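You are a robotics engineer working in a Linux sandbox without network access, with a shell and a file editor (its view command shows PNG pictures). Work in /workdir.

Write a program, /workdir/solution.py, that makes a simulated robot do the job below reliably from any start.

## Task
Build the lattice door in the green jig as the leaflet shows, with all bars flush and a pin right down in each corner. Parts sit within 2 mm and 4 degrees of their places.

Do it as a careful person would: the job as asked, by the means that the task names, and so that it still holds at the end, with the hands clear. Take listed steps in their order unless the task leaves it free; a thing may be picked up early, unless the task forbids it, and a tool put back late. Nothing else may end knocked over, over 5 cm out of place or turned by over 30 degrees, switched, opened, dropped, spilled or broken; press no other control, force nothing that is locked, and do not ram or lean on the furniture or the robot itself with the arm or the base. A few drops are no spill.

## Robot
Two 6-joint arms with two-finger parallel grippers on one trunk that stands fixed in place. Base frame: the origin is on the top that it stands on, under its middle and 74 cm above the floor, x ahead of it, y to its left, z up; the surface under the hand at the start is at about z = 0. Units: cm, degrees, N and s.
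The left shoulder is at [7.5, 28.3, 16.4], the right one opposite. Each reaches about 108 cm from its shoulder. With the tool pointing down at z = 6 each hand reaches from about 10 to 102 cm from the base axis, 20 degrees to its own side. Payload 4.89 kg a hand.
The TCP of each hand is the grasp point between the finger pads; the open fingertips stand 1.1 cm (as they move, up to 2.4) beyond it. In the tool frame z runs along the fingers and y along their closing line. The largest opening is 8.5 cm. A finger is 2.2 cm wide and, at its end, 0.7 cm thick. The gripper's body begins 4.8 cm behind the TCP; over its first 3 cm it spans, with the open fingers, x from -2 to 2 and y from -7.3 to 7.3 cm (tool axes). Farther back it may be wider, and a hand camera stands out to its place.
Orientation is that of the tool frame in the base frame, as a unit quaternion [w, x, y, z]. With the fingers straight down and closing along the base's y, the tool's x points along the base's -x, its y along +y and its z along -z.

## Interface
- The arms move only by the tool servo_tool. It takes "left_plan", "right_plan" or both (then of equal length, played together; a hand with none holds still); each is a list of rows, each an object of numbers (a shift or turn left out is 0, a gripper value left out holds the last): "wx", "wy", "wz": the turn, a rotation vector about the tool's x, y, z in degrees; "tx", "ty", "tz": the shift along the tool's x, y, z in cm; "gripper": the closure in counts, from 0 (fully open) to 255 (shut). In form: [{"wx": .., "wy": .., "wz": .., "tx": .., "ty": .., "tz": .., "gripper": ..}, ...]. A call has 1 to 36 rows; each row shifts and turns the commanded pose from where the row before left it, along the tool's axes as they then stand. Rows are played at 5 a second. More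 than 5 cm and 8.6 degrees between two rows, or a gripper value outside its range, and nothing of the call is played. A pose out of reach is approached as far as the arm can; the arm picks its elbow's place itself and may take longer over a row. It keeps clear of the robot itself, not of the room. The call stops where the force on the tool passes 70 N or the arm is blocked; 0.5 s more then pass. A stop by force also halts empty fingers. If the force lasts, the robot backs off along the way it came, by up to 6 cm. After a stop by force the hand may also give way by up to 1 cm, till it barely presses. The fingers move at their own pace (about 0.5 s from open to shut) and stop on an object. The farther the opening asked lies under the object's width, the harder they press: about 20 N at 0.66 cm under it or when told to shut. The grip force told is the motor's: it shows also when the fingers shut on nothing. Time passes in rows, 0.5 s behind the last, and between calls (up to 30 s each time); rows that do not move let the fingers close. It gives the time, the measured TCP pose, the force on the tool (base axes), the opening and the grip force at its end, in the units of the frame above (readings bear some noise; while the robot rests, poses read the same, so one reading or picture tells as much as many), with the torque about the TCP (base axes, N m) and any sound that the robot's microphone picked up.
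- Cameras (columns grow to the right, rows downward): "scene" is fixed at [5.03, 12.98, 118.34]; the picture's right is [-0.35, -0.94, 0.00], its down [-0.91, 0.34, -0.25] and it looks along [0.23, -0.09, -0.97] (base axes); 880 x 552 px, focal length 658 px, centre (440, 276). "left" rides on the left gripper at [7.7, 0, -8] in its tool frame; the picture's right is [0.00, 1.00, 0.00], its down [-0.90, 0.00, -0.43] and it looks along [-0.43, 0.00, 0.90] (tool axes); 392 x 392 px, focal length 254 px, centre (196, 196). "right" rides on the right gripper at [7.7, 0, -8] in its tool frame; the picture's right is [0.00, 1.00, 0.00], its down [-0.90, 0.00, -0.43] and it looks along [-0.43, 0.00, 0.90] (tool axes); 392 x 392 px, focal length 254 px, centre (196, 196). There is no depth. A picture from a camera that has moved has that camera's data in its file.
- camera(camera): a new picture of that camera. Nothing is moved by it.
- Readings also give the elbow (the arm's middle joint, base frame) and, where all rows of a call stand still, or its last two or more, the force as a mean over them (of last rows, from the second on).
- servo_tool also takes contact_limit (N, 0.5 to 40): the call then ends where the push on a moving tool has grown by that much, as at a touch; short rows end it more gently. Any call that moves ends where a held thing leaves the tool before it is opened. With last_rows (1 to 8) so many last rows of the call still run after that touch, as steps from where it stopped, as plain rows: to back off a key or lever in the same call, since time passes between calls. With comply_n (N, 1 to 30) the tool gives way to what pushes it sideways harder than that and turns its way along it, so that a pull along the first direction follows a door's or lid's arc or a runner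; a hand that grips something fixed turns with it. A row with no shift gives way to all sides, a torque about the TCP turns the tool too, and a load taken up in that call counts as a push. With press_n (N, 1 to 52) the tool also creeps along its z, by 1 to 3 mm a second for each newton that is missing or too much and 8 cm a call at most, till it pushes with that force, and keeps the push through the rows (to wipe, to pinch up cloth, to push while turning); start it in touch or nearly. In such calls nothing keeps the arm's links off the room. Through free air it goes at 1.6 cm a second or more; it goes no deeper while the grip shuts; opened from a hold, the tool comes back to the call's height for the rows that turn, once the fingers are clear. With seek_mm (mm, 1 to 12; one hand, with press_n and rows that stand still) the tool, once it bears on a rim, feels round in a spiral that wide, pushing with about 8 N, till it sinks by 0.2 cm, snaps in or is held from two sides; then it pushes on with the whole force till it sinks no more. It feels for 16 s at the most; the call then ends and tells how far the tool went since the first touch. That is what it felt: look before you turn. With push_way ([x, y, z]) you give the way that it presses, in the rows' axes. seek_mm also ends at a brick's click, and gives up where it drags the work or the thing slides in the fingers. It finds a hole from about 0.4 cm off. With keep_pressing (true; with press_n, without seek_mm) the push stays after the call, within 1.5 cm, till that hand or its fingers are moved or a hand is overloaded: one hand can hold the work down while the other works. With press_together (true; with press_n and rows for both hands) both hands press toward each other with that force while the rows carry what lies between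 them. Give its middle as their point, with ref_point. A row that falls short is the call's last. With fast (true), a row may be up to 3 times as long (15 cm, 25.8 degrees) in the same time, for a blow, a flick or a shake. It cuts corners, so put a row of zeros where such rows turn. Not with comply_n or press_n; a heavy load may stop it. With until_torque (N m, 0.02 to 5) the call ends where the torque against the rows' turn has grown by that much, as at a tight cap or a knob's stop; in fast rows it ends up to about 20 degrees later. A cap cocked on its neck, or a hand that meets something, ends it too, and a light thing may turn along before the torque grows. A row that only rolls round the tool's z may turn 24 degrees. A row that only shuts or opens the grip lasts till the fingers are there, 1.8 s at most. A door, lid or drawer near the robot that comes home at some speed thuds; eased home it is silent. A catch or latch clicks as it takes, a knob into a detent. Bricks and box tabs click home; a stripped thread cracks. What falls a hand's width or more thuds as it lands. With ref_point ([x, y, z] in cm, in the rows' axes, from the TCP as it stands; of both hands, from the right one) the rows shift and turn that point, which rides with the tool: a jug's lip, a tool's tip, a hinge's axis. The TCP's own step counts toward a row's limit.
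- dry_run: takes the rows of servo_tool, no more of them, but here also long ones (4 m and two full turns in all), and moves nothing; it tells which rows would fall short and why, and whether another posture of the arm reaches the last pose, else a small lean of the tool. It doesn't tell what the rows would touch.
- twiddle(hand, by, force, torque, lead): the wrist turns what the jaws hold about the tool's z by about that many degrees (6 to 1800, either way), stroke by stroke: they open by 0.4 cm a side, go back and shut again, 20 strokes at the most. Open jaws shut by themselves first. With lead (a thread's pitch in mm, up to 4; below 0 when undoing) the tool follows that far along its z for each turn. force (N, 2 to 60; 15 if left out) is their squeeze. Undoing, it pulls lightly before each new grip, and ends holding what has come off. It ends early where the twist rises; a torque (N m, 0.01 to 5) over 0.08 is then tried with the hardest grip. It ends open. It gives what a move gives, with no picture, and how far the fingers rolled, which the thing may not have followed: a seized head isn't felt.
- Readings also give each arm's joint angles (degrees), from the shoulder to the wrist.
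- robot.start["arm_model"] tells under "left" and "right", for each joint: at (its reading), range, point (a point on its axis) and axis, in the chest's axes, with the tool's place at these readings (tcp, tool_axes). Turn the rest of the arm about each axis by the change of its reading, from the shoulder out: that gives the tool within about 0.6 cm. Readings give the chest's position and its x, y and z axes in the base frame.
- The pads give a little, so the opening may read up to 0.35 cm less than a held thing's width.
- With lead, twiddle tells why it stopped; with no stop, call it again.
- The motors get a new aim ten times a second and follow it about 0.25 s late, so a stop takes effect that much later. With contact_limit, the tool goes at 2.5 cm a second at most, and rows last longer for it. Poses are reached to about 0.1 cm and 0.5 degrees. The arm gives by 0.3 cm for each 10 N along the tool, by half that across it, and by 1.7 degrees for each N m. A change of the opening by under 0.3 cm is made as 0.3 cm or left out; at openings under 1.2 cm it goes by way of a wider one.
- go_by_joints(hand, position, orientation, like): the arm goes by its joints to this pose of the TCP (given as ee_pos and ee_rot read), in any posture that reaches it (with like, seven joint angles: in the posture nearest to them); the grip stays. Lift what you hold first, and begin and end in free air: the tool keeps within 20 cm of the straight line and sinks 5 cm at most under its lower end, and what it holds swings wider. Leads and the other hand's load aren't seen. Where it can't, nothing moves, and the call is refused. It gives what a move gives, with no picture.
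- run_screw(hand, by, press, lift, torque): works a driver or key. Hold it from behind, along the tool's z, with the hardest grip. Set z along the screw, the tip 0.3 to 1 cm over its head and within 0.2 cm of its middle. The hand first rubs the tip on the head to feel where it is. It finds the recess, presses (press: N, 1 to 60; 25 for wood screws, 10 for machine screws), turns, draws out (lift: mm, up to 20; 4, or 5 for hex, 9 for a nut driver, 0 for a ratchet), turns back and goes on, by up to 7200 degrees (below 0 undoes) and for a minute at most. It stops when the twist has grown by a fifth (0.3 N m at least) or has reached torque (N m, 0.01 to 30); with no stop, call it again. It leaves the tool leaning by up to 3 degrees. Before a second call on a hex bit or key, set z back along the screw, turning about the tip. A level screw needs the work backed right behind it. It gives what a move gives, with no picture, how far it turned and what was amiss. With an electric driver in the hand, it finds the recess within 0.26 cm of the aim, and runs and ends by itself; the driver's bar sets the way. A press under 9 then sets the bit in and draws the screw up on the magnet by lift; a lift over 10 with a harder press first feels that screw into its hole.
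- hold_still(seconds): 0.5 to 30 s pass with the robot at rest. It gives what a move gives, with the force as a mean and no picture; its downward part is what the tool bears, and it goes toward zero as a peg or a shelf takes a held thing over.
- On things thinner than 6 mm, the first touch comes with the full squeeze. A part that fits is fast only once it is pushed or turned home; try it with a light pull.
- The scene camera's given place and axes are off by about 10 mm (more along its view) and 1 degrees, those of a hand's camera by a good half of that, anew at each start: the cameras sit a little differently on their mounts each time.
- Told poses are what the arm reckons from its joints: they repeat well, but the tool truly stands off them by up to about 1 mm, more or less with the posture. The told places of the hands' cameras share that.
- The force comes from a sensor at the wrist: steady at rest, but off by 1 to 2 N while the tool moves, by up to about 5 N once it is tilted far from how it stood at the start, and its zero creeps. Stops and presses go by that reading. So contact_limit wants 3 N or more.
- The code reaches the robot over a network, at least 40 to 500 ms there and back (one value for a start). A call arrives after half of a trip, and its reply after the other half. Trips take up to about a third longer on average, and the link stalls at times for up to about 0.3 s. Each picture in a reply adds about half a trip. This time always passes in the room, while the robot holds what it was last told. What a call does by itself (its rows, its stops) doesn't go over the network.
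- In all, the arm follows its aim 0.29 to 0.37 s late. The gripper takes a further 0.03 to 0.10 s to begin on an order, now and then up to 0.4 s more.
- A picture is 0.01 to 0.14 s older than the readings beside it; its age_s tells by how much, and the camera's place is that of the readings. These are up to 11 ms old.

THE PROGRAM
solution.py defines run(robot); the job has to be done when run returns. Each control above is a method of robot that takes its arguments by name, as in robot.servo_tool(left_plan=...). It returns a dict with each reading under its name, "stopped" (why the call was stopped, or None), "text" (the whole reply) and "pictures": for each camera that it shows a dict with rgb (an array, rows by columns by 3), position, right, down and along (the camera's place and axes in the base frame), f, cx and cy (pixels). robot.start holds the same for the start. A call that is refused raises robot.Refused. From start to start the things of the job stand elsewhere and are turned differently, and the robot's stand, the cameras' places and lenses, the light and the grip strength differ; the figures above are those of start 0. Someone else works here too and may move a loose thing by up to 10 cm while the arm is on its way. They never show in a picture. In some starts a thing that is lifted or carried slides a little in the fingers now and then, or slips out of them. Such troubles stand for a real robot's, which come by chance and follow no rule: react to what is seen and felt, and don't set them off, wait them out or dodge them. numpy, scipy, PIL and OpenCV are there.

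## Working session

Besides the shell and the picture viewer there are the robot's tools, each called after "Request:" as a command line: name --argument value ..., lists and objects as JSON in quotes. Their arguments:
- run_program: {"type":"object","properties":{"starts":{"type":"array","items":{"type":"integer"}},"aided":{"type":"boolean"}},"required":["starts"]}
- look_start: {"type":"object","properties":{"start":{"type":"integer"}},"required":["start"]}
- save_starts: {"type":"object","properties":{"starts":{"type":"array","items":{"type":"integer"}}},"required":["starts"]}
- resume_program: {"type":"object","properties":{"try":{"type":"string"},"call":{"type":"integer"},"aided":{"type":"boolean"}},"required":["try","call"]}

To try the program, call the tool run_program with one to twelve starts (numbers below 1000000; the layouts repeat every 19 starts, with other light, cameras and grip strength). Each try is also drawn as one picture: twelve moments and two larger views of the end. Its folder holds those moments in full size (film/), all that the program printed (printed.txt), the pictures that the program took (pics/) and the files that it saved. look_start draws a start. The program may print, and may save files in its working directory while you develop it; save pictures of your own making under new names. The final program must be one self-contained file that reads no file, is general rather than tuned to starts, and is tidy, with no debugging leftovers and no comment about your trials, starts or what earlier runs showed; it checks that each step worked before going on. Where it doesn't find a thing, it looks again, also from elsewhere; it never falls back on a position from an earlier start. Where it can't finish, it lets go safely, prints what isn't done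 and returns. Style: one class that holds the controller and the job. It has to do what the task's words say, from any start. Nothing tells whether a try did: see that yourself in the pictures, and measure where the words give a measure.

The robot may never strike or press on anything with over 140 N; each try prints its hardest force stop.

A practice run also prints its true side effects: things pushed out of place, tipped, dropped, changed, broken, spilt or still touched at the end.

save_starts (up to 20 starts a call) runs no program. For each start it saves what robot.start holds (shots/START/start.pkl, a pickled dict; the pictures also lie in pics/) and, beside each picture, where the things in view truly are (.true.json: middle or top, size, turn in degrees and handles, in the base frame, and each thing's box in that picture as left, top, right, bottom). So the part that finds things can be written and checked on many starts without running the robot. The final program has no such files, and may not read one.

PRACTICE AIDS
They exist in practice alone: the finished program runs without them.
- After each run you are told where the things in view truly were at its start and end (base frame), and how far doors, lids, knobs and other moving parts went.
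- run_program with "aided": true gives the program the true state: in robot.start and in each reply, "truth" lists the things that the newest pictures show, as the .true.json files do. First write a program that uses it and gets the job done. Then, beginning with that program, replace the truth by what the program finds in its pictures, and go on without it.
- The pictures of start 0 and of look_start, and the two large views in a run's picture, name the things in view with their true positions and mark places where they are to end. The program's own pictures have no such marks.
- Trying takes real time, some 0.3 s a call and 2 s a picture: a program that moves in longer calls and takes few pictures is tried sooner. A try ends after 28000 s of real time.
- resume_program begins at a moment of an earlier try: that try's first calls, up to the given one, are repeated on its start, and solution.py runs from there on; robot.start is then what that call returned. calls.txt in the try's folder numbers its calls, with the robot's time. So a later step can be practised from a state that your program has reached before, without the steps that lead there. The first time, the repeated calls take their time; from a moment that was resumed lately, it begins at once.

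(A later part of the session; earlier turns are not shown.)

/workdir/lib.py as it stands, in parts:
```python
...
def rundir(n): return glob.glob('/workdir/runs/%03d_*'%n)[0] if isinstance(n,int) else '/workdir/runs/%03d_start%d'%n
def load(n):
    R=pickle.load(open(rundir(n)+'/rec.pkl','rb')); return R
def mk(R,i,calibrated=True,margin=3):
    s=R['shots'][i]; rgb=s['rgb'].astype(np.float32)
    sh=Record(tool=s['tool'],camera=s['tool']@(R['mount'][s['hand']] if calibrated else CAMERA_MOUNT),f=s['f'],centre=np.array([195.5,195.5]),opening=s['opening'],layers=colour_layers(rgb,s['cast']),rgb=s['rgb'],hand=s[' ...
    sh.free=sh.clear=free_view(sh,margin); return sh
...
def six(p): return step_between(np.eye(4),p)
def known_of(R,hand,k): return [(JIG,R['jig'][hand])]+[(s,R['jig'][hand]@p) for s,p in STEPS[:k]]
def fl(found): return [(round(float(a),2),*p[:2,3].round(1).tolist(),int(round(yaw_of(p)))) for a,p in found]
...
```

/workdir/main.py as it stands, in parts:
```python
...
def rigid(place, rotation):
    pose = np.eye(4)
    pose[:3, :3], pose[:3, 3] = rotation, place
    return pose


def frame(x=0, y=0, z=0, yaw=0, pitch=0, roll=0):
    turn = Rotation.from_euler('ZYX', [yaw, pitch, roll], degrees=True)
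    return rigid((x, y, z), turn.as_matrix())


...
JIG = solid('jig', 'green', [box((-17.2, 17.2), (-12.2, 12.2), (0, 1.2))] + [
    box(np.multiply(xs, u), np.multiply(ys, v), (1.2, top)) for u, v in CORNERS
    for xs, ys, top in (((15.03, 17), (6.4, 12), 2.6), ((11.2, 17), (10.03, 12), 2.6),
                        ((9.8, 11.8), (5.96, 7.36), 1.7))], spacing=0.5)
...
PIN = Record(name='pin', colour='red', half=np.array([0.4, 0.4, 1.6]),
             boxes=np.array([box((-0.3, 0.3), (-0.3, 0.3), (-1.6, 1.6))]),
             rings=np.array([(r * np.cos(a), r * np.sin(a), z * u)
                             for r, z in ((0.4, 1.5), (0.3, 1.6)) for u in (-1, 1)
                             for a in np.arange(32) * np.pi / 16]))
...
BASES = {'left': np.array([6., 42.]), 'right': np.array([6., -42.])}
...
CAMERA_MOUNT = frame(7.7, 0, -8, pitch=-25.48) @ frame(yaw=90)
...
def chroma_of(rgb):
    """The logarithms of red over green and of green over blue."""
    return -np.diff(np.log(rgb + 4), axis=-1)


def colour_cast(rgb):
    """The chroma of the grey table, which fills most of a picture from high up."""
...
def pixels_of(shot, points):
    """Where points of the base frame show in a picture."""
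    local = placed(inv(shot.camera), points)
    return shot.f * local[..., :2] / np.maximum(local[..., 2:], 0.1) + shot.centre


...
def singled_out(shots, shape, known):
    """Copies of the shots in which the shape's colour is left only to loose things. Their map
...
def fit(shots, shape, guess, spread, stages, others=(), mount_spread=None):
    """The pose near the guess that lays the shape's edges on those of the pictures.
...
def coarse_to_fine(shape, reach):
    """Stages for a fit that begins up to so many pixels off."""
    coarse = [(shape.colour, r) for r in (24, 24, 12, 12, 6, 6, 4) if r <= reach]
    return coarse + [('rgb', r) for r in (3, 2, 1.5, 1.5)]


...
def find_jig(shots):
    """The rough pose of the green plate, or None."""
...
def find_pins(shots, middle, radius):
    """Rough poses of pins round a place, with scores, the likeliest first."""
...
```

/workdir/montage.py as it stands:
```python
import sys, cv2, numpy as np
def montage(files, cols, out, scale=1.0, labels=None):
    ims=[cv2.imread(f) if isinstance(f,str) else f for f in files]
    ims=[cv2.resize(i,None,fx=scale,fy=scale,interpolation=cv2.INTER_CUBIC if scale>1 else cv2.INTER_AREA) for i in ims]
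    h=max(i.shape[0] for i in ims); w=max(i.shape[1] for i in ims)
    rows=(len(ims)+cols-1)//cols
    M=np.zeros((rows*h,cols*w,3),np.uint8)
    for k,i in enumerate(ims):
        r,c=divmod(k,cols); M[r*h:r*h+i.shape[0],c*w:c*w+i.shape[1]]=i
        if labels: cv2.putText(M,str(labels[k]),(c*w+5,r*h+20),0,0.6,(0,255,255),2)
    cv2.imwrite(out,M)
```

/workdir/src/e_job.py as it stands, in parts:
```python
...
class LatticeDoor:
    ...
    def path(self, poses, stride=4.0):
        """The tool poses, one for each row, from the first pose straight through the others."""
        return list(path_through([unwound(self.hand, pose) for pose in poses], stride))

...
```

Request:
run_program --starts '[20,21,22,23,24,25,26,27,28,29,30,31]' --aided false

```text
start 20: the program ran to its end; ended at 646 s after 298 calls; force stops 0; side effects: none; picture: runs/017_start20/film.png
truly, at the start (base frame, cm): long frame stile middle [29.2, 31.6, 0.9], turned -4.0 degrees; short frame rail middle [13.4, -15.6, 0.9], turned 100.0 degrees; long frame stile middle [36.4, 38.5, 0.9], turned -3.0 degrees; short frame rail middle [45.2, -14.5, 0.9], turned -1.0 degrees; long lattice bar middle [40.4, 43.7, 0.6], turned -3.0 degrees; long lattice bar middle [32.5, 48.3, 0.6], turned 4.0 degrees; long lattice bar middle [20.3, 59.7, 0.6], turned 145.0 degrees; short lattice bar middle [43.2, -20.7, 0.6], turned -13.0 degrees; short lattice bar middle [41.5, -30.8, 0.6], turned -31.0 degrees; short lattice bar middle [38.3, -43.9, 0.6], turned 174.0 degrees; short lattice bar middle [51.7, 6.6, 0.6], turned -76.0 degrees; corner pin middle [30.0, -11.0, 1.6], turned 110.0 degrees; corner pin middle [24.0, -19.2, 2.0], turned -90.0 degrees; corner pin middle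 [24.0, -22.8, 2.0], turned -90.0 degrees; corner pin middle [28.1, -32.0, 1.6], turned 95.0 degrees; leaflet middle [69.1, 14.1, 13.3], turned -84.0 degrees
truly, at the end (base frame, cm): long frame stile middle [43.7, 10.0, 2.1], turned -90.0 degrees; short frame rail middle [35.0, -3.7, 2.1], turned 180.0 degrees; long frame stile middle [26.3, 10.0, 2.1], turned 90.0 degrees; short frame rail middle [35.0, 23.7, 2.1], turned 0.0 degrees; long lattice bar middle [31.2, 10.0, 2.4], turned -90.0 degrees; long lattice bar middle [35.0, 10.0, 2.4], turned -90.0 degrees; long lattice bar middle [38.8, 10.0, 2.4], turned -90.0 degrees; short lattice bar middle [35.1, 1.6, 2.4], turned 0.0 degrees; short lattice bar middle [35.1, 18.4, 2.4], turned 0.0 degrees; short lattice bar middle [35.0, 5.6, 2.4], turned -180.0 degrees; short lattice bar middle [35.0, 14.4, 2.4], turned 0.0 degrees; corner pin middle [26.3, 23.7, 2.8], turned 135.0 degrees; corner pin middle [43.8, -3.7, 2.8], turned -75.0 degrees; corner pin middle [43.7, 23.7, 2.8], turned -48.0 degrees; corner pin middle [26.3, -3.7, 2.8], turned 154.0 degrees
The door is built.

start 21: the program ran to its end; ended at 770 s after 354 calls; force stops 0; side effects: none; picture: runs/017_start21/film.png
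truly, at the start (base frame, cm): long frame stile middle [23.3, 21.0, 0.9], turned 11.0 degrees; short frame rail middle [8.8, 1.8, 0.9], turned -93.0 degrees; long frame stile middle [36.0, 29.1, 0.9], turned 0.0 degrees; short frame rail middle [32.8, -21.6, 0.9], turned -2.0 degrees; long lattice bar middle [25.3, 34.6, 0.6], turned 1.0 degrees; long lattice bar middle [27.5, 39.8, 0.6], turned -5.0 degrees; long lattice bar middle [31.5, 49.0, 0.6], turned 169.0 degrees; short lattice bar middle [31.7, -28.3, 0.6], turned 4.0 degrees; short lattice bar middle [45.4, -35.5, 0.6], turned 13.0 degrees; short lattice bar middle [33.7, -48.0, 0.6], turned 69.0 degrees; short lattice bar middle [48.7, -1.8, 0.6], turned -89.0 degrees; corner pin middle [4.3, -7.6, 1.6], turned -134.0 degrees; corner pin middle [19.0, -29.2, 2.0], turned -90.0 degrees; corner pin middle [19.0, -32.8, 2.0], turned -90.0 degrees; corner pin middle [33.7, -37.6, 1.6], turned -23.0 degrees; leaflet middle [63.4, 3.6, 13.3], turned -93.0 degrees
truly, at the end (base frame, cm): long frame stile middle [38.7, 0.0, 2.1], turned -90.0 degrees; short frame rail middle [30.0, 13.7, 2.1], turned 0.0 degrees; long frame stile middle [21.3, 0.0, 2.1], turned 90.0 degrees; short frame rail middle [30.0, -13.7, 2.1], turned 180.0 degrees; long lattice bar middle [26.2, 0.0, 2.4], turned -90.0 degrees; long lattice bar middle [33.8, 0.0, 2.4], turned -90.0 degrees; long lattice bar middle [30.0, 0.0, 2.4], turned 90.0 degrees; short lattice bar middle [30.1, 8.4, 2.4], turned 0.0 degrees; short lattice bar middle [30.0, -4.4, 2.4], turned 0.0 degrees; short lattice bar middle [30.1, -8.4, 2.4], turned 180.0 degrees; short lattice bar middle [30.1, 4.4, 2.4], turned 180.0 degrees; corner pin middle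 [38.7, 13.7, 2.8], turned -45.0 degrees; corner pin middle [21.3, 13.7, 2.8], turned -48.0 degrees
The door is built.

start 22: the program ran to its end; ended at 666 s after 291 calls; force stops 0; side effects: none; picture: runs/017_start22/film.png
truly, at the start (base frame, cm): long frame stile middle [40.7, 21.3, 0.9], turned 4.0 degrees; short frame rail middle [42.5, -21.3, 0.9], turned 1.0 degrees; long frame stile middle [39.4, 27.4, 0.9], turned 0.0 degrees; short frame rail middle [50.9, -26.3, 0.9], turned 178.0 degrees; long lattice bar middle [33.2, 32.4, 0.6], turned 5.0 degrees; long lattice bar middle [28.1, 40.6, 0.6], turned 2.0 degrees; long lattice bar middle [40.7, 45.1, 0.6], turned 175.0 degrees; short lattice bar middle [48.1, -31.1, 0.6], turned 5.0 degrees; short lattice bar middle [47.2, -37.3, 0.6], turned -174.0 degrees; short lattice bar middle [33.7, -50.7, 0.6], turned 167.0 degrees; short lattice bar middle [51.7, -3.8, 0.6], turned -104.0 degrees; corner pin middle [9.1, -11.2, 1.6], turned -161.0 degrees; corner pin middle [15.9, -19.5, 1.6], turned -164.0 degrees; leaflet middle [69.6, 1.6, 13.3], turned -90.0 degrees
truly, at the end (base frame, cm): long frame stile middle [43.7, 0.0, 2.1], turned -90.0 degrees; short frame rail middle [35.0, -13.7, 2.1], turned 180.0 degrees; long frame stile middle [26.3, 0.0, 2.1], turned 90.0 degrees; short frame rail middle [35.0, 13.7, 2.1], turned 0.0 degrees; long lattice bar middle [31.2, 0.0, 2.4], turned -90.0 degrees; long lattice bar middle [35.0, 0.0, 2.4], turned -90.0 degrees; long lattice bar middle [38.8, 0.0, 2.4], turned 90.0 degrees; short lattice bar middle [35.0, -8.4, 2.4], turned 0.0 degrees; short lattice bar middle [35.0, 8.4, 2.4], turned 180.0 degrees; short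 lattice bar middle [35.0, -4.4, 2.4], turned -180.0 degrees; short lattice bar middle [35.0, 4.4, 2.4], turned 180.0 degrees; corner pin middle [26.3, 13.7, 2.8], turned -134.0 degrees
The door is built.

start 23: the program ran to its end; ended at 664 s after 362 calls; force stops 0; side effects: none; picture: runs/017_start23/film.png
truly, at the start (base frame, cm): long frame stile middle [34.1, 7.1, 0.9], turned 177.0 degrees; short frame rail middle [40.7, -36.0, 0.9], turned 8.0 degrees; long frame stile middle [36.6, 12.2, 0.9], turned -1.0 degrees; short frame rail middle [40.0, -43.4, 0.9], turned 2.0 degrees; long lattice bar middle [44.7, 18.1, 0.6], turned -173.0 degrees; long lattice bar middle [31.8, 22.9, 0.6], turned 1.0 degrees; long lattice bar middle [25.6, 27.9, 0.6], turned 178.0 degrees; short lattice bar middle [41.1, -48.7, 0.6], turned 0.0 degrees; short lattice bar middle [38.7, -54.9, 0.6], turned -10.0 degrees; short lattice bar middle [50.6, -63.4, 0.6], turned -6.0 degrees; short lattice bar middle [54.3, -10.7, 0.6], turned -113.0 degrees; corner pin middle [24.4, -58.5, 1.6], turned 165.0 degrees; leaflet middle [69.7, -3.0, 13.3], turned -91.0 degrees
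truly, at the end (base frame, cm): long frame stile middle [43.7, -15.0, 2.1], turned -90.0 degrees; short frame rail middle [35.0, -1.3, 2.1], turned 0.0 degrees; long frame stile middle [26.3, -15.0, 2.1], turned 90.0 degrees; short frame rail middle [35.0, -28.7, 2.1], turned -180.0 degrees; long lattice bar middle [38.8, -15.0, 2.4], turned 90.0 degrees; long lattice bar middle [31.2, -15.0, 2.4], turned -90.0 degrees; long lattice bar middle [35.0, -15.0, 2.4], turned 90.0 degrees; short lattice bar middle [35.0, -19.5, 2.4], turned 0.0 degrees; short lattice bar middle [35.0, -6.7, 2.4], turned 0.0 degrees; short lattice bar middle [35.0, -23.4, 2.4], turned 0.0 degrees; short lattice bar middle [35.0, -10.6, 2.4], turned 180.0 degrees
The door is built.

start 24: the program ran to its end; ended at 420 s after 258 calls; force stops 0; side effects: none; picture: runs/017_start24/film.png
truly, at the start (base frame, cm): long frame stile middle [28.4, 9.1, 0.9], turned 6.0 degrees; short frame rail middle [45.2, -37.2, 0.9], turned 180.0 degrees; long frame stile middle [40.7, 35.1, 0.9], turned -178.0 degrees; short frame rail middle [41.5, -42.6, 0.9], turned -4.0 degrees; long lattice bar middle [38.6, 16.5, 0.6], turned -3.0 degrees; long lattice bar middle [37.0, 21.6, 0.6], turned -4.0 degrees; long lattice bar middle [28.7, 26.3, 0.6], turned 1.0 degrees; short lattice bar middle [36.5, -48.3, 0.6], turned 4.0 degrees; short lattice bar middle [39.0, -52.5, 0.6], turned 0.0 degrees; short lattice bar middle [36.5, -64.1, 0.6], turned -56.0 degrees; short lattice bar middle [50.5, -14.3, 0.6], turned -94.0 degrees; leaflet middle [68.5, -10.8, 13.3], turned -83.0 degrees
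truly, at the end (base frame, cm): long frame stile middle [43.7, -15.0, 2.1], turned -90.0 degrees; short frame rail middle [35.0, -28.7, 2.1], turned -180.0 degrees; long frame stile middle [26.3, -15.0, 2.1], turned 90.0 degrees; short frame rail middle [35.0, -1.3, 2.1], turned 0.0 degrees; long lattice bar middle [38.6, 16.5, 0.6], turned -3.0 degrees; long lattice bar middle [37.0, 21.6, 0.6], turned -4.0 degrees; long lattice bar middle [28.7, 26.3, 0.6], turned 1.0 degrees; short lattice bar middle [36.5, -48.3, 0.6], turned 4.0 degrees; short lattice bar middle [39.0, -52.5, 0.6], turned 0.0 degrees; short lattice bar middle [36.5, -64.1, 0.6], turned -56.0 degrees; short lattice bar middle [50.5, -14.3, 0.6], turned -94.0 degrees; corner pin middle [43.7, -1.4, 2.8], turned -14.0 degrees
Stopped: no pin could be found and seated. Not in place: pin, long bar, long bar, long bar, short bar, short bar, short bar, short bar.

start 25: the program ran to its end; ended at 849 s after 379 calls; force stops 0; side effects: none; picture: runs/017_start25/film.png
truly, at the start (base frame, cm): long frame stile middle [32.4, 22.6, 0.9], turned -8.0 degrees; short frame rail middle [40.9, -25.1, 0.9], turned 21.0 degrees; long frame stile middle [28.5, 51.9, 0.9], turned -164.0 degrees; short frame rail middle [40.7, -50.1, 0.9], turned -151.0 degrees; long lattice bar middle [36.7, 33.5, 0.6], turned 5.0 degrees; long lattice bar middle [37.3, 38.5, 0.6], turned 1.0 degrees; long lattice bar middle [26.7, 42.4, 0.6], turned 176.0 degrees; short lattice bar middle [39.9, -33.9, 0.6], turned 3.0 degrees; short lattice bar middle [37.8, -37.9, 0.6], turned -5.0 degrees; short lattice bar middle [39.0, -41.8, 0.6], turned 0.0 degrees; short lattice bar middle [50.1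, 4.0, 0.6], turned -93.0 degrees; corner pin middle [19.8, -5.8, 1.6], turned 103.0 degrees; corner pin middle [24.0, -29.2, 2.0], turned -90.0 degrees; corner pin middle [24.0, -32.8, 2.0], turned -90.0 degrees; corner pin middle [24.0, -36.4, 2.0], turned -90.0 degrees; leaflet middle [66.7, 8.8, 13.3], turned -81.0 degrees
truly, at the end (base frame, cm): long frame stile middle [26.3, 0.0, 2.1], turned 90.0 degrees; short frame rail middle [35.0, 13.7, 2.1], turned 0.0 degrees; long frame stile middle [43.7, 0.0, 2.1], turned -90.0 degrees; short frame rail middle [35.0, -13.7, 2.1], turned -180.0 degrees; long lattice bar middle [31.2, 0.0, 2.4], turned -90.0 degrees; long lattice bar middle [35.0, 0.0, 2.4], turned -90.0 degrees; long lattice bar middle [38.8, 0.0, 2.4], turned 90.0 degrees; short lattice bar middle [35.0, 4.4, 2.4], turned 0.0 degrees; short lattice bar middle [35.0, 8.4, 2.4], turned 0.0 degrees; short lattice bar middle [35.0, -4.4, 2.4], turned 0.0 degrees; short lattice bar middle [35.1, -8.4, 2.4], turned -180.0 degrees; corner pin middle [26.3, -13.7, 2.8], turned 84.0 degrees; corner pin middle [43.7, 13.7, 2.8], turned -45.0 degrees; corner pin middle [26.3, 13.7, 2.8], turned -17.0 degrees; corner pin middle [43.7, -13.7, 2.8], turned -45.0 degrees
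The door is built.

start 26: the program ran to its end; ended at 665 s after 320 calls; force stops 0; side effects: none; picture: runs/017_start26/film.png
truly, at the start (base frame, cm): long frame stile middle [39.6, 37.8, 0.9], turned 3.0 degrees; short frame rail middle [5.4, -24.2, 0.9], turned 103.0 degrees; long frame stile middle [35.5, 43.7, 0.9], turned 4.0 degrees; short frame rail middle [35.5, -10.5, 0.9], turned -16.0 degrees; long lattice bar middle [32.0, 48.2, 0.6], turned 0.0 degrees; long lattice bar middle [24.4, 52.7, 0.6], turned 179.0 degrees; long lattice bar middle [27.6, 66.2, 0.6], turned -5.0 degrees; short lattice bar middle [40.4, -17.1, 0.6], turned -2.0 degrees; short lattice bar middle [32.4, -21.8, 0.6], turned 3.0 degrees; short lattice bar middle [44.0, -31.0, 0.6], turned 45.0 degrees; short lattice bar middle [44.5, 22.1, 0.6], turned -83.0 degrees; corner pin middle [10.4, 5.1, 1.6], turned -132.0 degrees; corner pin middle [19.0, -14.2, 2.0], turned -90.0 degrees; corner pin middle [19.0, -17.8, 2.0], turned -90.0 degrees; corner pin middle [28.3, -25.5, 1.6], turned -78.0 degrees; leaflet middle [58.7, 8.3, 13.3], turned -89.0 degrees
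truly, at the end (base frame, cm): long frame stile middle [38.7, 15.0, 2.1], turned -90.0 degrees; short frame rail middle [30.0, 1.3, 2.1], turned -180.0 degrees; long frame stile middle [21.3, 15.0, 2.1], turned 90.0 degrees; short frame rail middle [30.0, 28.7, 2.1], turned 0.0 degrees; long lattice bar middle [30.0, 15.0, 2.4], turned -90.0 degrees; long lattice bar middle [33.8, 15.0, 2.4], turned 90.0 degrees; long lattice bar middle [26.2, 15.0, 2.4], turned -90.0 degrees; short lattice bar middle [30.0, 6.6, 2.4], turned 0.0 degrees; short lattice bar middle [30.0, 23.4, 2.4], turned 0.0 degrees; short lattice bar middle [30.0, 10.6, 2.4], turned 0.0 degrees; short lattice bar middle [30.0, 19.4, 2.4], turned 0.0 degrees; corner pin middle [21.3, 1.3, 2.8], turned -161.0 degrees; corner pin middle [38.7, 28.7, 2.8], turned -74.0 degrees; corner pin middle [21.3, 28.7, 2.8], turned -64.0 degrees; corner pin middle [38.7, 1.3, 2.8], turned -45.0 degrees
The door is built.

start 27: the program ran to its end; ended at 647 s after 286 calls; force stops 0; side effects: none; picture: runs/017_start27/film.png
truly, at the start (base frame, cm): long frame stile middle [35.1, 31.5, 0.9], turned 1.0 degrees; short frame rail middle [6.1, -17.5, 0.9], turned -67.0 degrees; long frame stile middle [34.4, 37.7, 0.9], turned 3.0 degrees; short frame rail middle [46.4, -14.5, 0.9], turned 174.0 degrees; long lattice bar middle [36.4, 43.0, 0.6], turned -1.0 degrees; long lattice bar middle [38.3, 46.5, 0.6], turned 2.0 degrees; long lattice bar middle [45.5, 50.8, 0.6], turned 2.0 degrees; short lattice bar middle [36.1, -22.4, 0.6], turned 2.0 degrees; short lattice bar middle [35.0, -26.3, 0.6], turned -2.0 degrees; short lattice bar middle [27.8, -37.0, 0.6], turned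 174.0 degrees; short lattice bar middle [53.1, -1.6, 0.6], turned -97.0 degrees; corner pin middle [31.2, -31.3, 1.6], turned 143.0 degrees; leaflet middle [68.3, 21.6, 13.3], turned -91.0 degrees
truly, at the end (base frame, cm): long frame stile middle [43.7, 10.0, 2.1], turned -90.0 degrees; short frame rail middle [35.0, 23.7, 2.1], turned 0.0 degrees; long frame stile middle [26.3, 10.0, 2.1], turned 90.0 degrees; short frame rail middle [35.0, -3.7, 2.1], turned 180.0 degrees; long lattice bar middle [36.4, 43.0, 0.6], turned -1.0 degrees; long lattice bar middle [38.8, 10.1, 2.4], turned -90.0 degrees; long lattice bar middle [35.0, 10.0, 2.4], turned -90.0 degrees; short lattice bar middle [36.1, -22.4, 0.6], turned 2.0 degrees; short lattice bar middle [35.0, -26.3, 0.6], turned -2.0 degrees; short lattice bar middle [27.8, -37.0, 0.6], turned 174.0 degrees; short lattice bar middle [53.1, -1.6, 0.6], turned -97.0 degrees
Stopped: no long bar could be found and seated. Not in place: long bar, short bar, short bar, short bar, short bar.

start 28: the program ran to its end; ended at 681 s after 314 calls; force stops 0; side effects: none; picture: runs/017_start28/film.png
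truly, at the start (base frame, cm): long frame stile middle [36.1, 56.6, 0.9], turned 16.0 degrees; short frame rail middle [31.4, -17.3, 0.9], turned 5.0 degrees; long frame stile middle [34.2, 27.4, 0.9], turned -12.0 degrees; short frame rail middle [31.4, -24.0, 0.9], turned -3.0 degrees; long lattice bar middle [33.2, 38.1, 0.6], turned -13.0 degrees; long lattice bar middle [32.9, 44.2, 0.6], turned 180.0 degrees; long lattice bar middle [32.9, 47.7, 0.6], turned 0.0 degrees; short lattice bar middle [34.1, -29.1, 0.6], turned -3.0 degrees; short lattice bar middle [36.1, -36.2, 0.6], turned -2.0 degrees; short lattice bar middle [39.0, -47.8, 0.6], turned 101.0 degrees; short lattice bar middle [45.5, -1.9, 0.6], turned 98.0 degrees; corner pin middle [19.0, -20.6, 2.0], turned -90.0 degrees; corner pin middle [19.0, -24.2, 2.0], turned -90.0 degrees; corner pin middle [19.0, -27.8, 2.0], turned -90.0 degrees; corner pin middle [23.7, -35.6, 1.6], turned 77.0 degrees; leaflet middle [63.4, 14.9, 13.3], turned -88.0 degrees
truly, at the end (base frame, cm): long frame stile middle [38.7, 5.0, 2.1], turned -90.0 degrees; short frame rail middle [30.0, 18.7, 2.1], turned 0.0 degrees; long frame stile middle [21.3, 5.0, 2.1], turned 90.0 degrees; short frame rail middle [30.0, -8.7, 2.1], turned 180.0 degrees; long lattice bar middle [33.2, 38.1, 0.6], turned -13.0 degrees; long lattice bar middle [33.8, 5.1, 2.4], turned 90.0 degrees; long lattice bar middle [30.0, 5.0, 2.4], turned -90.0 degrees; short lattice bar middle [34.1, -29.1, 0.6], turned -3.0 degrees; short lattice bar middle [36.1, -36.2, 0.6], turned -2.0 degrees; short lattice bar middle [39.0, -47.8, 0.6], turned 101.0 degrees; short lattice bar middle [45.5, -1.9, 0.6], turned 98.0 degrees; corner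 pin middle [21.3, -8.7, 2.8], turned -60.0 degrees; corner pin middle [21.3, 18.7, 2.8], turned -70.0 degrees; corner pin middle [38.7, 18.7, 2.8], turned 136.0 degrees
Stopped: no long bar could be found and seated. Not in place: long bar, short bar, short bar, short bar, short bar.

start 29: the program ran to its end; ended at 696 s after 299 calls; force stops 0; side effects: none; picture: runs/017_start29/film.png
truly, at the start (base frame, cm): long frame stile middle [20.1, 20.6, 0.9], turned -178.0 degrees; short frame rail middle [45.2, -22.1, 0.9], turned -6.0 degrees; long frame stile middle [43.3, 28.1, 0.9], turned -4.0 degrees; short frame rail middle [38.8, -28.5, 0.9], turned 5.0 degrees; long lattice bar middle [38.8, 33.1, 0.6], turned 1.0 degrees; long lattice bar middle [37.0, 37.5, 0.6], turned 0.0 degrees; long lattice bar middle [43.1, 45.6, 0.6], turned -21.0 degrees; short lattice bar middle [41.3, -33.5, 0.6], turned 0.0 degrees; short lattice bar middle [41.0, -37.7, 0.6], turned 4.0 degrees; short lattice bar middle [51.2, -41.8, 0.6], turned -6.0 degrees; short lattice bar middle [53.3, -2.2, 0.6], turned 75.0 degrees; corner pin middle [18.0, -26.5, 1.6], turned 179.0 degrees; corner pin middle [12.8, -29.9, 1.6], turned -173.0 degrees; leaflet middle [69.6, 0.3, 13.3], turned -86.0 degrees
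truly, at the end (base frame, cm): long frame stile middle [43.7, 0.0, 2.1], turned -90.0 degrees; short frame rail middle [35.0, -13.7, 2.1], turned 180.0 degrees; long frame stile middle [26.3, 0.0, 2.1], turned 90.0 degrees; short frame rail middle [35.0, 13.7, 2.1], turned 0.0 degrees; long lattice bar middle [38.8, 0.0, 2.4], turned -90.0 degrees; long lattice bar middle [35.0, 0.0, 2.4], turned -90.0 degrees; long lattice bar middle [31.2, 0.0, 2.4], turned -90.0 degrees; short lattice bar middle [35.1, -4.4, 2.4], turned 0.0 degrees; short lattice bar middle [35.0, 8.4, 2.4], turned 0.0 degrees; short lattice bar middle [35.1, 4.4, 2.4], turned 0.0 degrees; short lattice bar middle [35.0, -8.4, 2.4], turned 0.0 degrees
The door is built.

start 30: the program ran to its end; ended at 966 s after 439 calls; force stops 0; side effects: none; picture: runs/017_start30/film.png
truly, at the start (base frame, cm): long frame stile middle [28.0, 30.1, 0.9], turned 0.0 degrees; short frame rail middle [7.8, -16.6, 0.9], turned -93.0 degrees; long frame stile middle [38.2, 36.1, 0.9], turned 6.0 degrees; short frame rail middle [44.0, -17.6, 0.9], turned 6.0 degrees; long lattice bar middle [32.7, 43.3, 0.6], turned 176.0 degrees; long lattice bar middle [45.4, 48.4, 0.6], turned 1.0 degrees; long lattice bar middle [35.4, 61.6, 0.6], turned 41.0 degrees; short lattice bar middle [44.3, -24.6, 0.6], turned 1.0 degrees; short lattice bar middle [47.2, -31.5, 0.6], turned -167.0 degrees; short lattice bar middle [40.0, -44.6, 0.6], turned -139.0 degrees; short lattice bar middle [49.4, 7.0, 0.6], turned -90.0 degrees; corner pin middle [19.9, -5.2, 1.6], turned -85.0 degrees; corner pin middle [24.0, -26.4, 2.0], turned -90.0 degrees; leaflet middle [63.5, 8.7, 13.3],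 turned -90.0 degrees; setting block middle [69.0, 62.0, 1.5], turned -102.0 degrees
truly, at the end (base frame, cm): long frame stile middle [43.7, 10.0, 2.1], turned -90.0 degrees; short frame rail middle [35.0, -3.7, 2.1], turned 180.0 degrees; long frame stile middle [26.3, 10.0, 2.1], turned 90.0 degrees; short frame rail middle [35.0, 23.7, 2.1], turned 0.0 degrees; long lattice bar middle [38.8, 10.0, 2.4], turned 90.0 degrees; long lattice bar middle [31.2, 10.0, 2.4], turned -90.0 degrees; long lattice bar middle [35.0, 10.0, 2.4], turned -90.0 degrees; short lattice bar middle [35.0, 5.6, 2.4], turned 0.0 degrees; short lattice bar middle [35.0, 14.4, 2.4], turned 180.0 degrees; short lattice bar middle [35.0, 1.6, 2.4], turned 180.0 degrees; short lattice bar middle [35.0, 18.4, 2.4], turned 0.0 degrees; corner pin middle [26.3, 23.7, 2.8], turned -53.0 degrees; corner pin middle [43.7, 23.7, 2.8], turned -36.0 degrees
The door is built.

start 31: the program ran to its end; ended at 686 s after 318 calls; force stops 0; side effects: none; picture: runs/017_start31/film.png
truly, at the start (base frame, cm): long frame stile middle [25.9, 31.3, 0.9], turned -11.0 degrees; short frame rail middle [6.7, -16.7, 0.9], turned -82.0 degrees; long frame stile middle [37.0, 38.0, 0.9], turned 0.0 degrees; short frame rail middle [56.4, -13.6, 0.9], turned 32.0 degrees; long lattice bar middle [41.7, 44.0, 0.6], turned -3.0 degrees; long lattice bar middle [37.0, 47.5, 0.6], turned 0.0 degrees; long lattice bar middle [40.1, 59.0, 0.6], turned 33.0 degrees; short lattice bar middle [36.2, -17.3, 0.6], turned 17.0 degrees; short lattice bar middle [35.9, -27.5, 0.6], turned -3.0 degrees; short lattice bar middle [55.1, -26.5, 0.6], turned -153.0 degrees; short lattice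 bar middle [50.5, 15.7, 0.6], turned 96.0 degrees; corner pin middle [16.9, -9.9, 1.6], turned -94.0 degrees; corner pin middle [24.0, -19.2, 2.0], turned -90.0 degrees; corner pin middle [24.0, -22.8, 2.0], turned -90.0 degrees; corner pin middle [13.1, -31.3, 1.6], turned -46.0 degrees; setting block middle [69.0, 62.0, 1.5], turned -102.0 degrees
truly, at the end (base frame, cm): long frame stile middle [43.7, 10.0, 2.1], turned -90.0 degrees; short frame rail middle [35.0, -3.7, 2.1], turned 180.0 degrees; long frame stile middle [26.3, 10.0, 2.1], turned 90.0 degrees; short frame rail middle [35.0, 23.7, 2.1], turned 0.0 degrees; long lattice bar middle [31.2, 10.0, 2.4], turned -90.0 degrees; long lattice bar middle [35.0, 10.0, 2.4], turned -90.0 degrees; long lattice bar middle [38.8, 10.0, 2.4], turned -90.0 degrees; short lattice bar middle [35.1, 1.6, 2.4], turned 0.0 degrees; short lattice bar middle [35.0, 18.4, 2.4], turned 0.0 degrees; short lattice bar middle [35.0, 14.4, 2.4], turned 180.0 degrees; short lattice bar middle [35.0, 5.6, 2.4], turned 180.0 degrees; corner pin middle [26.3, -3.7, 2.8], turned -76.0 degrees; corner pin middle [43.7, -3.7, 2.8], turned -39.0 degrees
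The door is built.
```

```bash
cd /workdir; ls runs/017_start24 runs/017_start24/pics | head -30; ls runs/017_start27/pics | wc -l; sed -n 1,5p runs/017_start27/calls.txt; cmp solution.py old/final_1.py
```

```text
runs/017_start24:
calls.txt
film
film.png
pics
printed.txt
solution.py

runs/017_start24/pics:
000_left.json
000_left.png
000_right.json
000_right.png
000_scene.json
000_scene.png
004_right.json
004_right.png
006_right.json
006_right.png
009_right.json
009_right.png
012_right.json
012_right.png
014_right.json
014_right.png
016_right.json
016_right.png
023_right.json
023_right.png
025_right.json
184
1 4.8 s servo_tool
2 8.0 s servo_tool
3 8.2 s camera
4 10.8 s servo_tool
5 11.0 s camera
```

View /workdir/runs/017_start24/film.png

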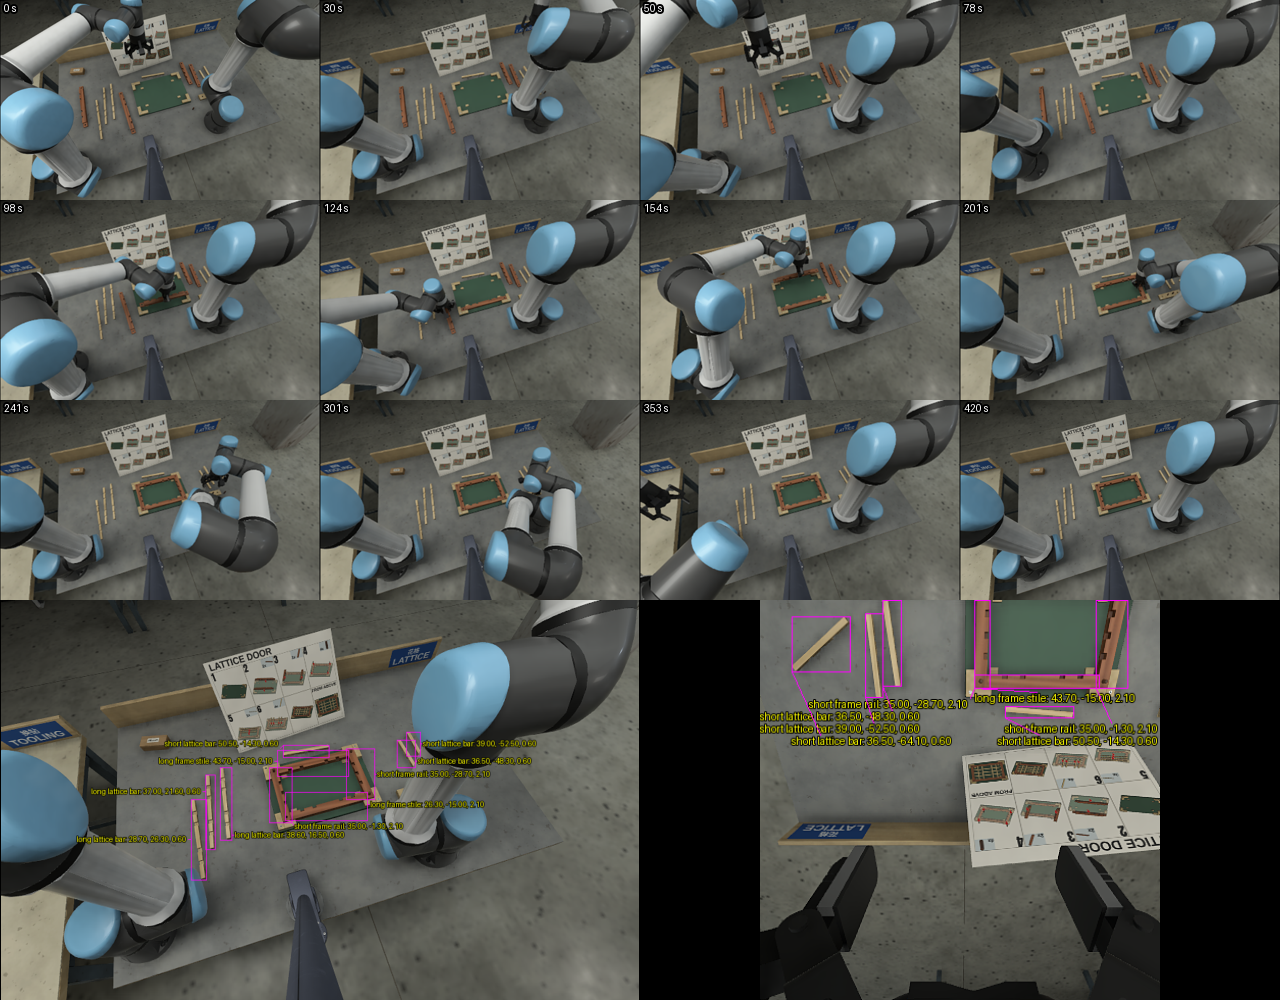

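```bash
cd /workdir && cat > pm.py <<'E'
import sys,glob,cv2,json
from montage import montage
d,a,b=sys.argv[1],int(sys.argv[2]),int(sys.argv[3]); cols=int(sys.argv[4]) if len(sys.argv)>4 else 7; sc=float(sys.argv[5]) if len(sys.argv)>5 else 0.55
fs=[f for f in sorted(glob.glob('runs/%s/pics/*.png'%d)) if a<=int(f.split('/')[-1][:3])<=b and 'scene' not in f]
montage([cv2.imread(f) for f in fs],cols,'view/m.png',sc,[f.split('/')[-1][:5] for f in fs]); print(len(fs))
E
cat runs/017_start24/pics/004_right.json; ls runs/017_start24/pics/*.png | sed 's/.*\///; s/.png//' | tr '\n' ' '; python pm.py 017_start24 130 300
```

```text
{"position": [27.23, 0.04, 47.26], "right": [-0.0012, 1.0, -0.0014], "down": [0.9828, 0.0015, 0.1845], "along": [0.1845, -0.0011, -0.9828], "f": 253.7, "cx": 196.0, "cy": 196.0, "age_s": 0.051}000_left 000_right 000_scene 004_right 006_right 009_right 012_right 014_right 016_right 023_right 025_right 027_right 030_right 032_right 035_right 038_right 042_left 044_left 046_left 049_left 051_left 053_left 060_left 062_left 064_left 067_left 070_left 072_left 078_left 089_left 091_left 097_left 100_left 102_left 104_left 107_left 112_left 126_right 129_right 133_right 141_right 144_right 148_right 159_right 162_right 166_right 173_right 182_right 185_right 189_right 196_right 205_right 209_right 213_right 219_right 227_right 229_right 232_right 236_right 238_right 240_right 242_right 245_left 247_left 250_left 252_left 254_left 256_left 260_right 263_right 265_right 268_right 272_right 274_right 276_right 278_right 282_left 284_left 286_left 288_left 290_left 295_right 43
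```

View /workdir/view/m.png

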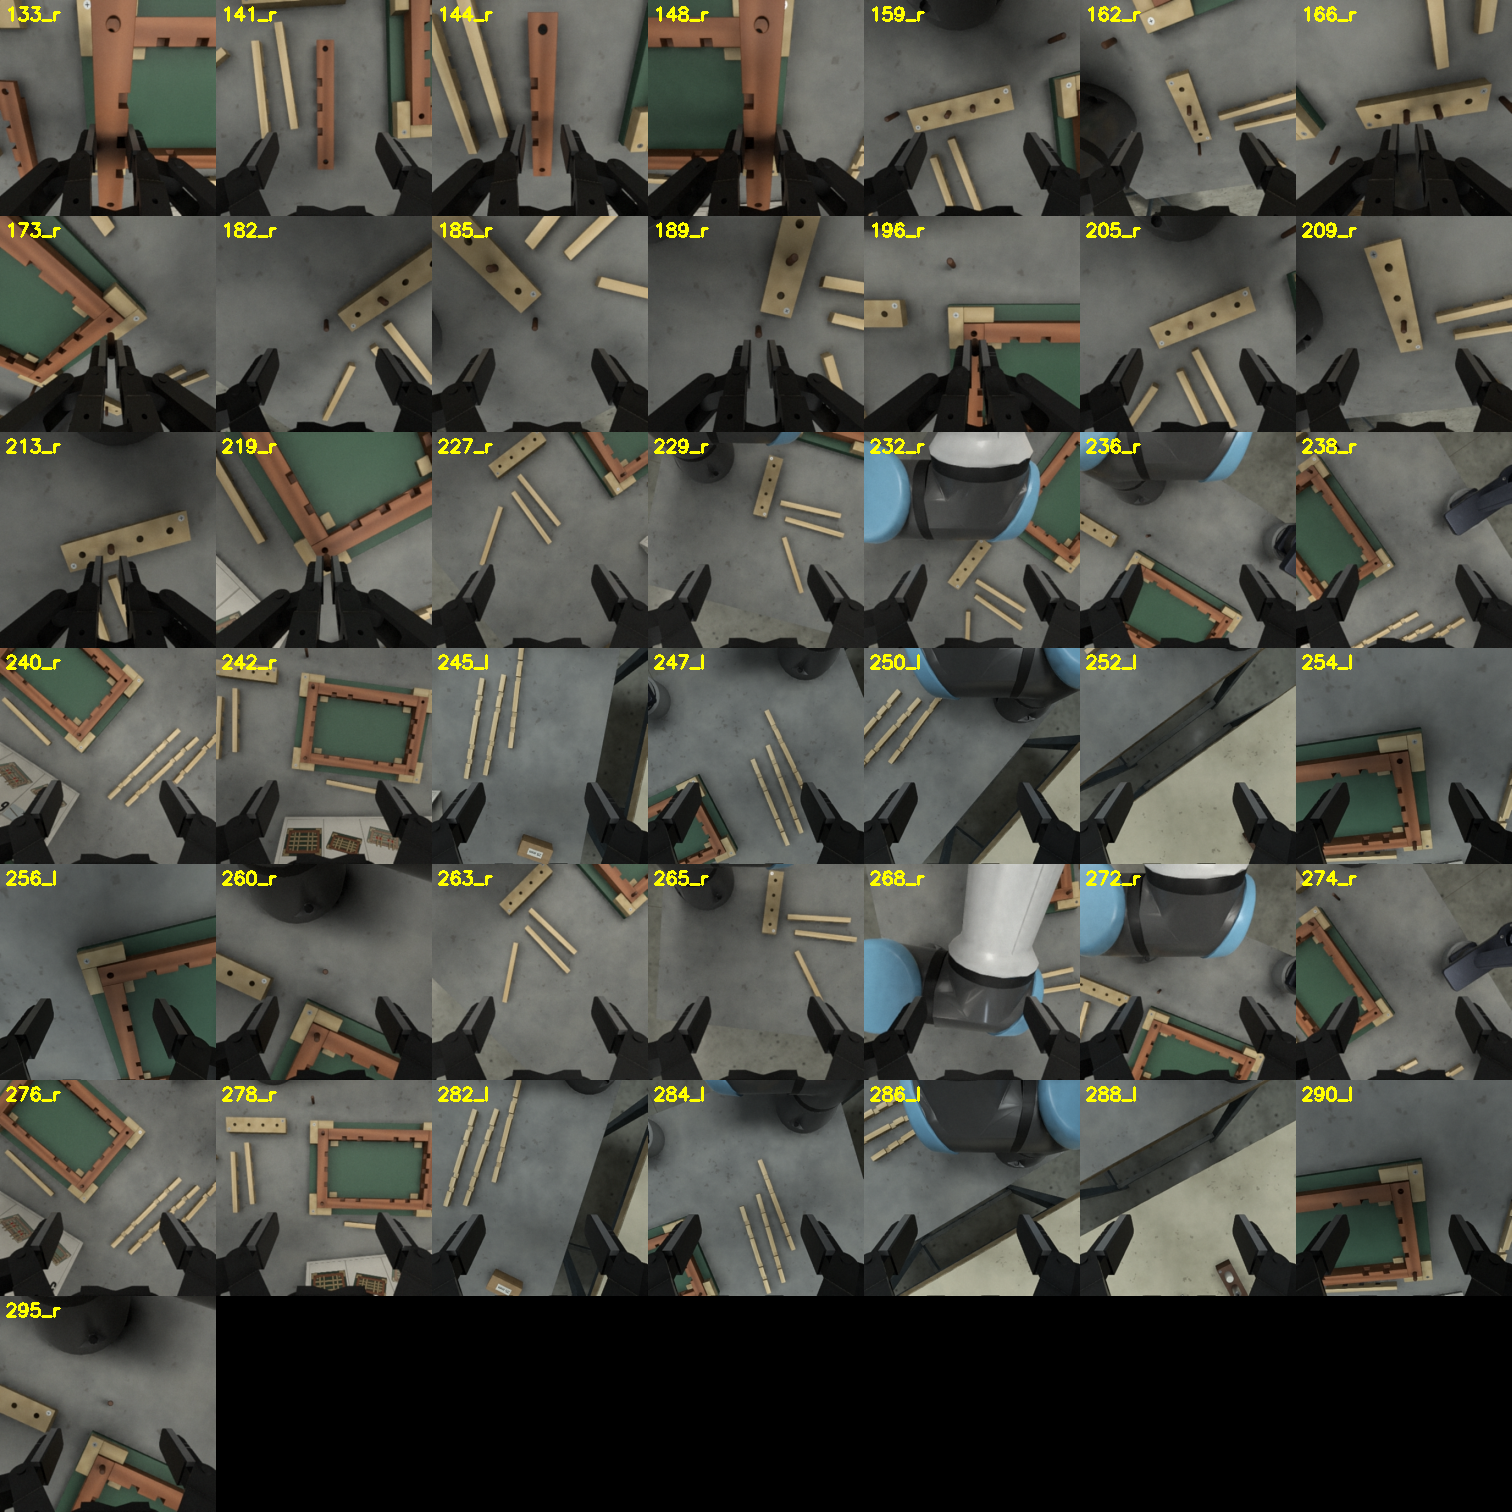

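```bash
cd /workdir && cat > frompics.py <<'E'
exec(open('/workdir/lib.py').read())
import json,os
def from_pics(run,st):
    d=rundir((run,st)); cache=d+'/frompics.pkl'
    if os.path.exists(cache): return pickle.load(open(cache,'rb'))
    shots=[]; cast={}
    for f in sorted(glob.glob(d+'/pics/*.png')):
        n,hand=os.path.basename(f)[:-4].split('_'); n=int(n)
        if n==0: continue
        j=json.load(open(f[:-3]+'json')); rgb=cv2.imread(f)[:,:,::-1].copy()
        axes=Rotation.from_matrix(np.transpose([j[k] for k in('right','down','along')])).as_matrix()
        tool=rigid(j['position'],axes)@inv(CAMERA_MOUNT)
        cast.setdefault(hand,colour_cast(rgb.astype(np.float32)))
        shots.append(dict(n=n,hand=hand,tool=tool,f=j['f'],opening=8.53,rgb=rgb,cast=cast[hand],truth=None))
    R=dict(shots=shots,mount={},jig={},leaflet=frame(52,0))
    for hand in BASES:
        idx=[i for i,s in enumerate(shots) if s['hand']==hand][:6]
        sh=[mk(R,i,False,16) for i in idx]; rough=find_jig(sh[:1])
        R['jig'][hand]=fit(sh,JIG,rough,(3,3,0.001,0.03,0.03,3),coarse_to_fine(JIG,24),mount_spread=(1,)*6)
        R['mount'][hand]=inv(sh[0].tool)@sh[0].camera
    pickle.dump(R,open(cache,'wb')); return R
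def at(R,n): return [i for i,s in enumerate(R['shots']) if s['n']==n][0]
E
cat > t.py <<'E'
exec(open('frompics.py').read())
R=from_pics(17,24); known=known_of(R,'right',7); print(six(R['jig']['right']))
ims=[]
for n in (159,162,242,260,272,278,295):
    sh=mk(R,at(R,n)); s2=singled_out([sh],PIN,known)
    print(n,fl(find_pins(s2,(17,-33),12)))
    px=pixels_of(sh,np.array([[16.3,-33.5,2.5]]))[0]
for n in (260,295):
    sh=mk(R,at(R,n)); c=196
    a=cv2.resize(sh.rgb[c-30:c+30,c-30:c+30,::-1],None,fx=6,fy=6,interpolation=0); b=cv2.resize(np.uint8(255*sh.layers['red'][c-30:c+30,c-30:c+30]),None,fx=6,fy=6,interpolation=0)
    ims+=[a,np.dstack([b]*3)]
    ch=chroma_of(sh.layers['rgb'])-R['shots'][at(R,n)]['cast']; r=ch[c-30:c+30,c-30:c+30]; k=np.unravel_index(r[...,0].argmax(),r.shape[:2]); print(r[k[0]-4:k[0]+5,k[1]-6:k[1]+7,0].round(2)); print(r[k[0],k[1]-6:k[1]+7,1].round(2), sh.rgb[c-30+k[0],c-30+k[1]])
cv2.imwrite('view/m.png',np.hstack(ims))
E
python t.py
```

```text
[ 34.942 -15.019  -0.      0.001   0.002  89.97 ]
159 [(1.0, 17.5, -30.3, 0)]
162 [(1.0, 16.1, -31.6, 0)]
242 [(0.95, 25.5, -29.5, 0), (0.76, 16.4, -31.8, 0)]
260 [(1.0, 27.4, -28.4, 0)]
272 [(1.0, 26.9, -29.0, 0)]
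278 [(0.91, 25.8, -29.2, 0), (0.84, 16.7, -31.7, 0)]
295 [(0.99, 27.4, -28.4, 0)]
[[ 0.08  0.16  0.19  0.2   0.21  0.18  0.15  0.13  0.1   0.05  0.02  0.   -0.01]
 [ 0.12  0.19  0.2   0.21  0.21  0.2   0.18  0.17  0.15  0.08  0.02 -0.   -0.01]
 [ 0.16  0.22  0.22  0.22  0.23  0.23  0.22  0.2   0.18  0.12  0.05  0.   -0.01]
 [ 0.15  0.22  0.23  0.23  0.23  0.23  0.24  0.21  0.19  0.12  0.05  0.01 -0.01]
 [ 0.14  0.21  0.22  0.22  0.23  0.23  0.24  0.22  0.2   0.12  0.05  0.01  0.  ]
 [ 0.1   0.16  0.19  0.21  0.22  0.23  0.23  0.21  0.17  0.09  0.03  0.01  0.01]
 [ 0.05  0.08  0.14  0.18  0.2   0.2   0.19  0.17  0.11  0.05  0.01  0.    0.  ]
 [ 0.01  0.03  0.07  0.11  0.14  0.12  0.1   0.08  0.06  0.02  0.01 -0.    0.  ]
 [-0.    0.01  0.03  0.04  0.06  0.06  0.04  0.03  0.02  0.01  0.01  0.   -0.  ]]
[ 0.07  0.1   0.1   0.11  0.12  0.11  0.1   0.11  0.08  0.03 -0.01 -0.01 -0.  ] [91 71 61]
[[ 0.04  0.11  0.19  0.21  0.21  0.19  0.19  0.2   0.17  0.12  0.06  0.02  0.  ]
 [ 0.07  0.15  0.21  0.22  0.21  0.21  0.21  0.21  0.2   0.18  0.09  0.04  0.01]
 [ 0.08  0.16  0.21  0.23  0.23  0.23  0.22  0.21  0.22  0.2   0.12  0.05  0.01]
 [ 0.08  0.17  0.22  0.23  0.23  0.23  0.23  0.22  0.22  0.2   0.12  0.05  0.01]
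 [ 0.05  0.13  0.2   0.22  0.23  0.23  0.23  0.22  0.22  0.19  0.11  0.04  0.01]
 [ 0.03  0.09  0.17  0.2   0.22  0.23  0.23  0.21  0.19  0.15  0.07  0.03  0.  ]
 [-0.    0.04  0.09  0.15  0.19  0.21  0.21  0.19  0.15  0.1   0.05  0.02 -0.  ]
 [-0.01  0.01  0.03  0.06  0.1   0.12  0.12  0.11  0.07  0.04  0.02  0.   -0.01]
 [-0.01 -0.01 -0.    0.02  0.03  0.03  0.04  0.03  0.02  0.01  0.   -0.   -0.01]]
[ 0.03  0.07  0.1   0.12  0.13  0.13  0.12  0.11  0.1   0.09  0.05  0.01 -0.01] [96 75 63]
```

View /workdir/view/m.png

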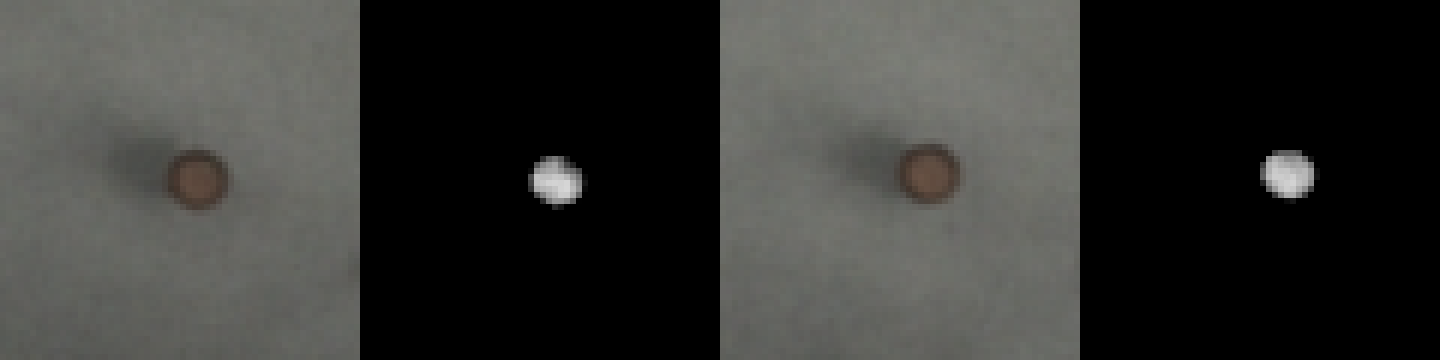

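```bash
cd /workdir && ls runs/017_start27/pics/*.png | sed 's/.*\///; s/.png//' | tr '\n' ' '; echo;  ls runs/017_start28/pics/*.png | sed 's/.*\///; s/.png//' | tr '\n' ' '; python pm.py 017_start27 235 400 8 0.48
```

```text
000_left 000_right 000_scene 004_right 006_right 009_right 011_right 014_right 016_right 023_right 025_right 027_right 030_right 033_right 036_right 039_right 043_left 045_left 048_left 050_left 053_left 055_left 062_left 064_left 067_left 069_left 072_left 076_left 083_left 092_left 095_left 100_left 109_left 111_left 116_left 128_right 132_right 136_right 146_right 148_right 151_right 158_right 166_right 168_right 170_right 175_right 183_right 185_right 189_right 196_right 204_right 207_right 209_right 213_right 222_left 225_left 229_left 238_left 240_left 245_left 253_right 256_right 258_right 261_right 263_right 265_right 269_right 272_right 274_right 276_right 278_right 281_left 283_left 286_left 288_left 291_right 293_right 296_right 298_right 300_right 304_right 306_right 308_right 311_right 316_right 318_right 320_right 322_right 325_left 327_left 329_left 331_left 
000_left 000_right 000_scene 004_right 006_right 009_right 011_right 014_right 017_right 024_right 026_right 029_right 031_right 034_right 037_right 040_right 044_left 046_left 049_left 051_left 054_left 056_left 063_left 065_left 068_left 070_left 073_left 076_left 081_left 090_left 092_left 097_left 107_right 109_right 115_right 123_right 126_right 130_right 140_right 143_right 147_right 154_right 163_right 166_right 170_right 177_right 186_right 189_right 193_right 200_right 209_right 212_right 216_right 223_right 234_left 237_left 244_left 253_left 257_left 263_left 271_left 273_left 277_right 280_right 284_right 286_right 289_right 292_right 294_right 296_right 298_right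 302_left 304_left 306_left 308_left 311_right 313_right 317_left 320_left 323_right 326_right 329_right 331_right 334_right 338_right 340_right 342_right 344_right 347_left 349_left 351_left 354_left 357_right 359_right 35
```

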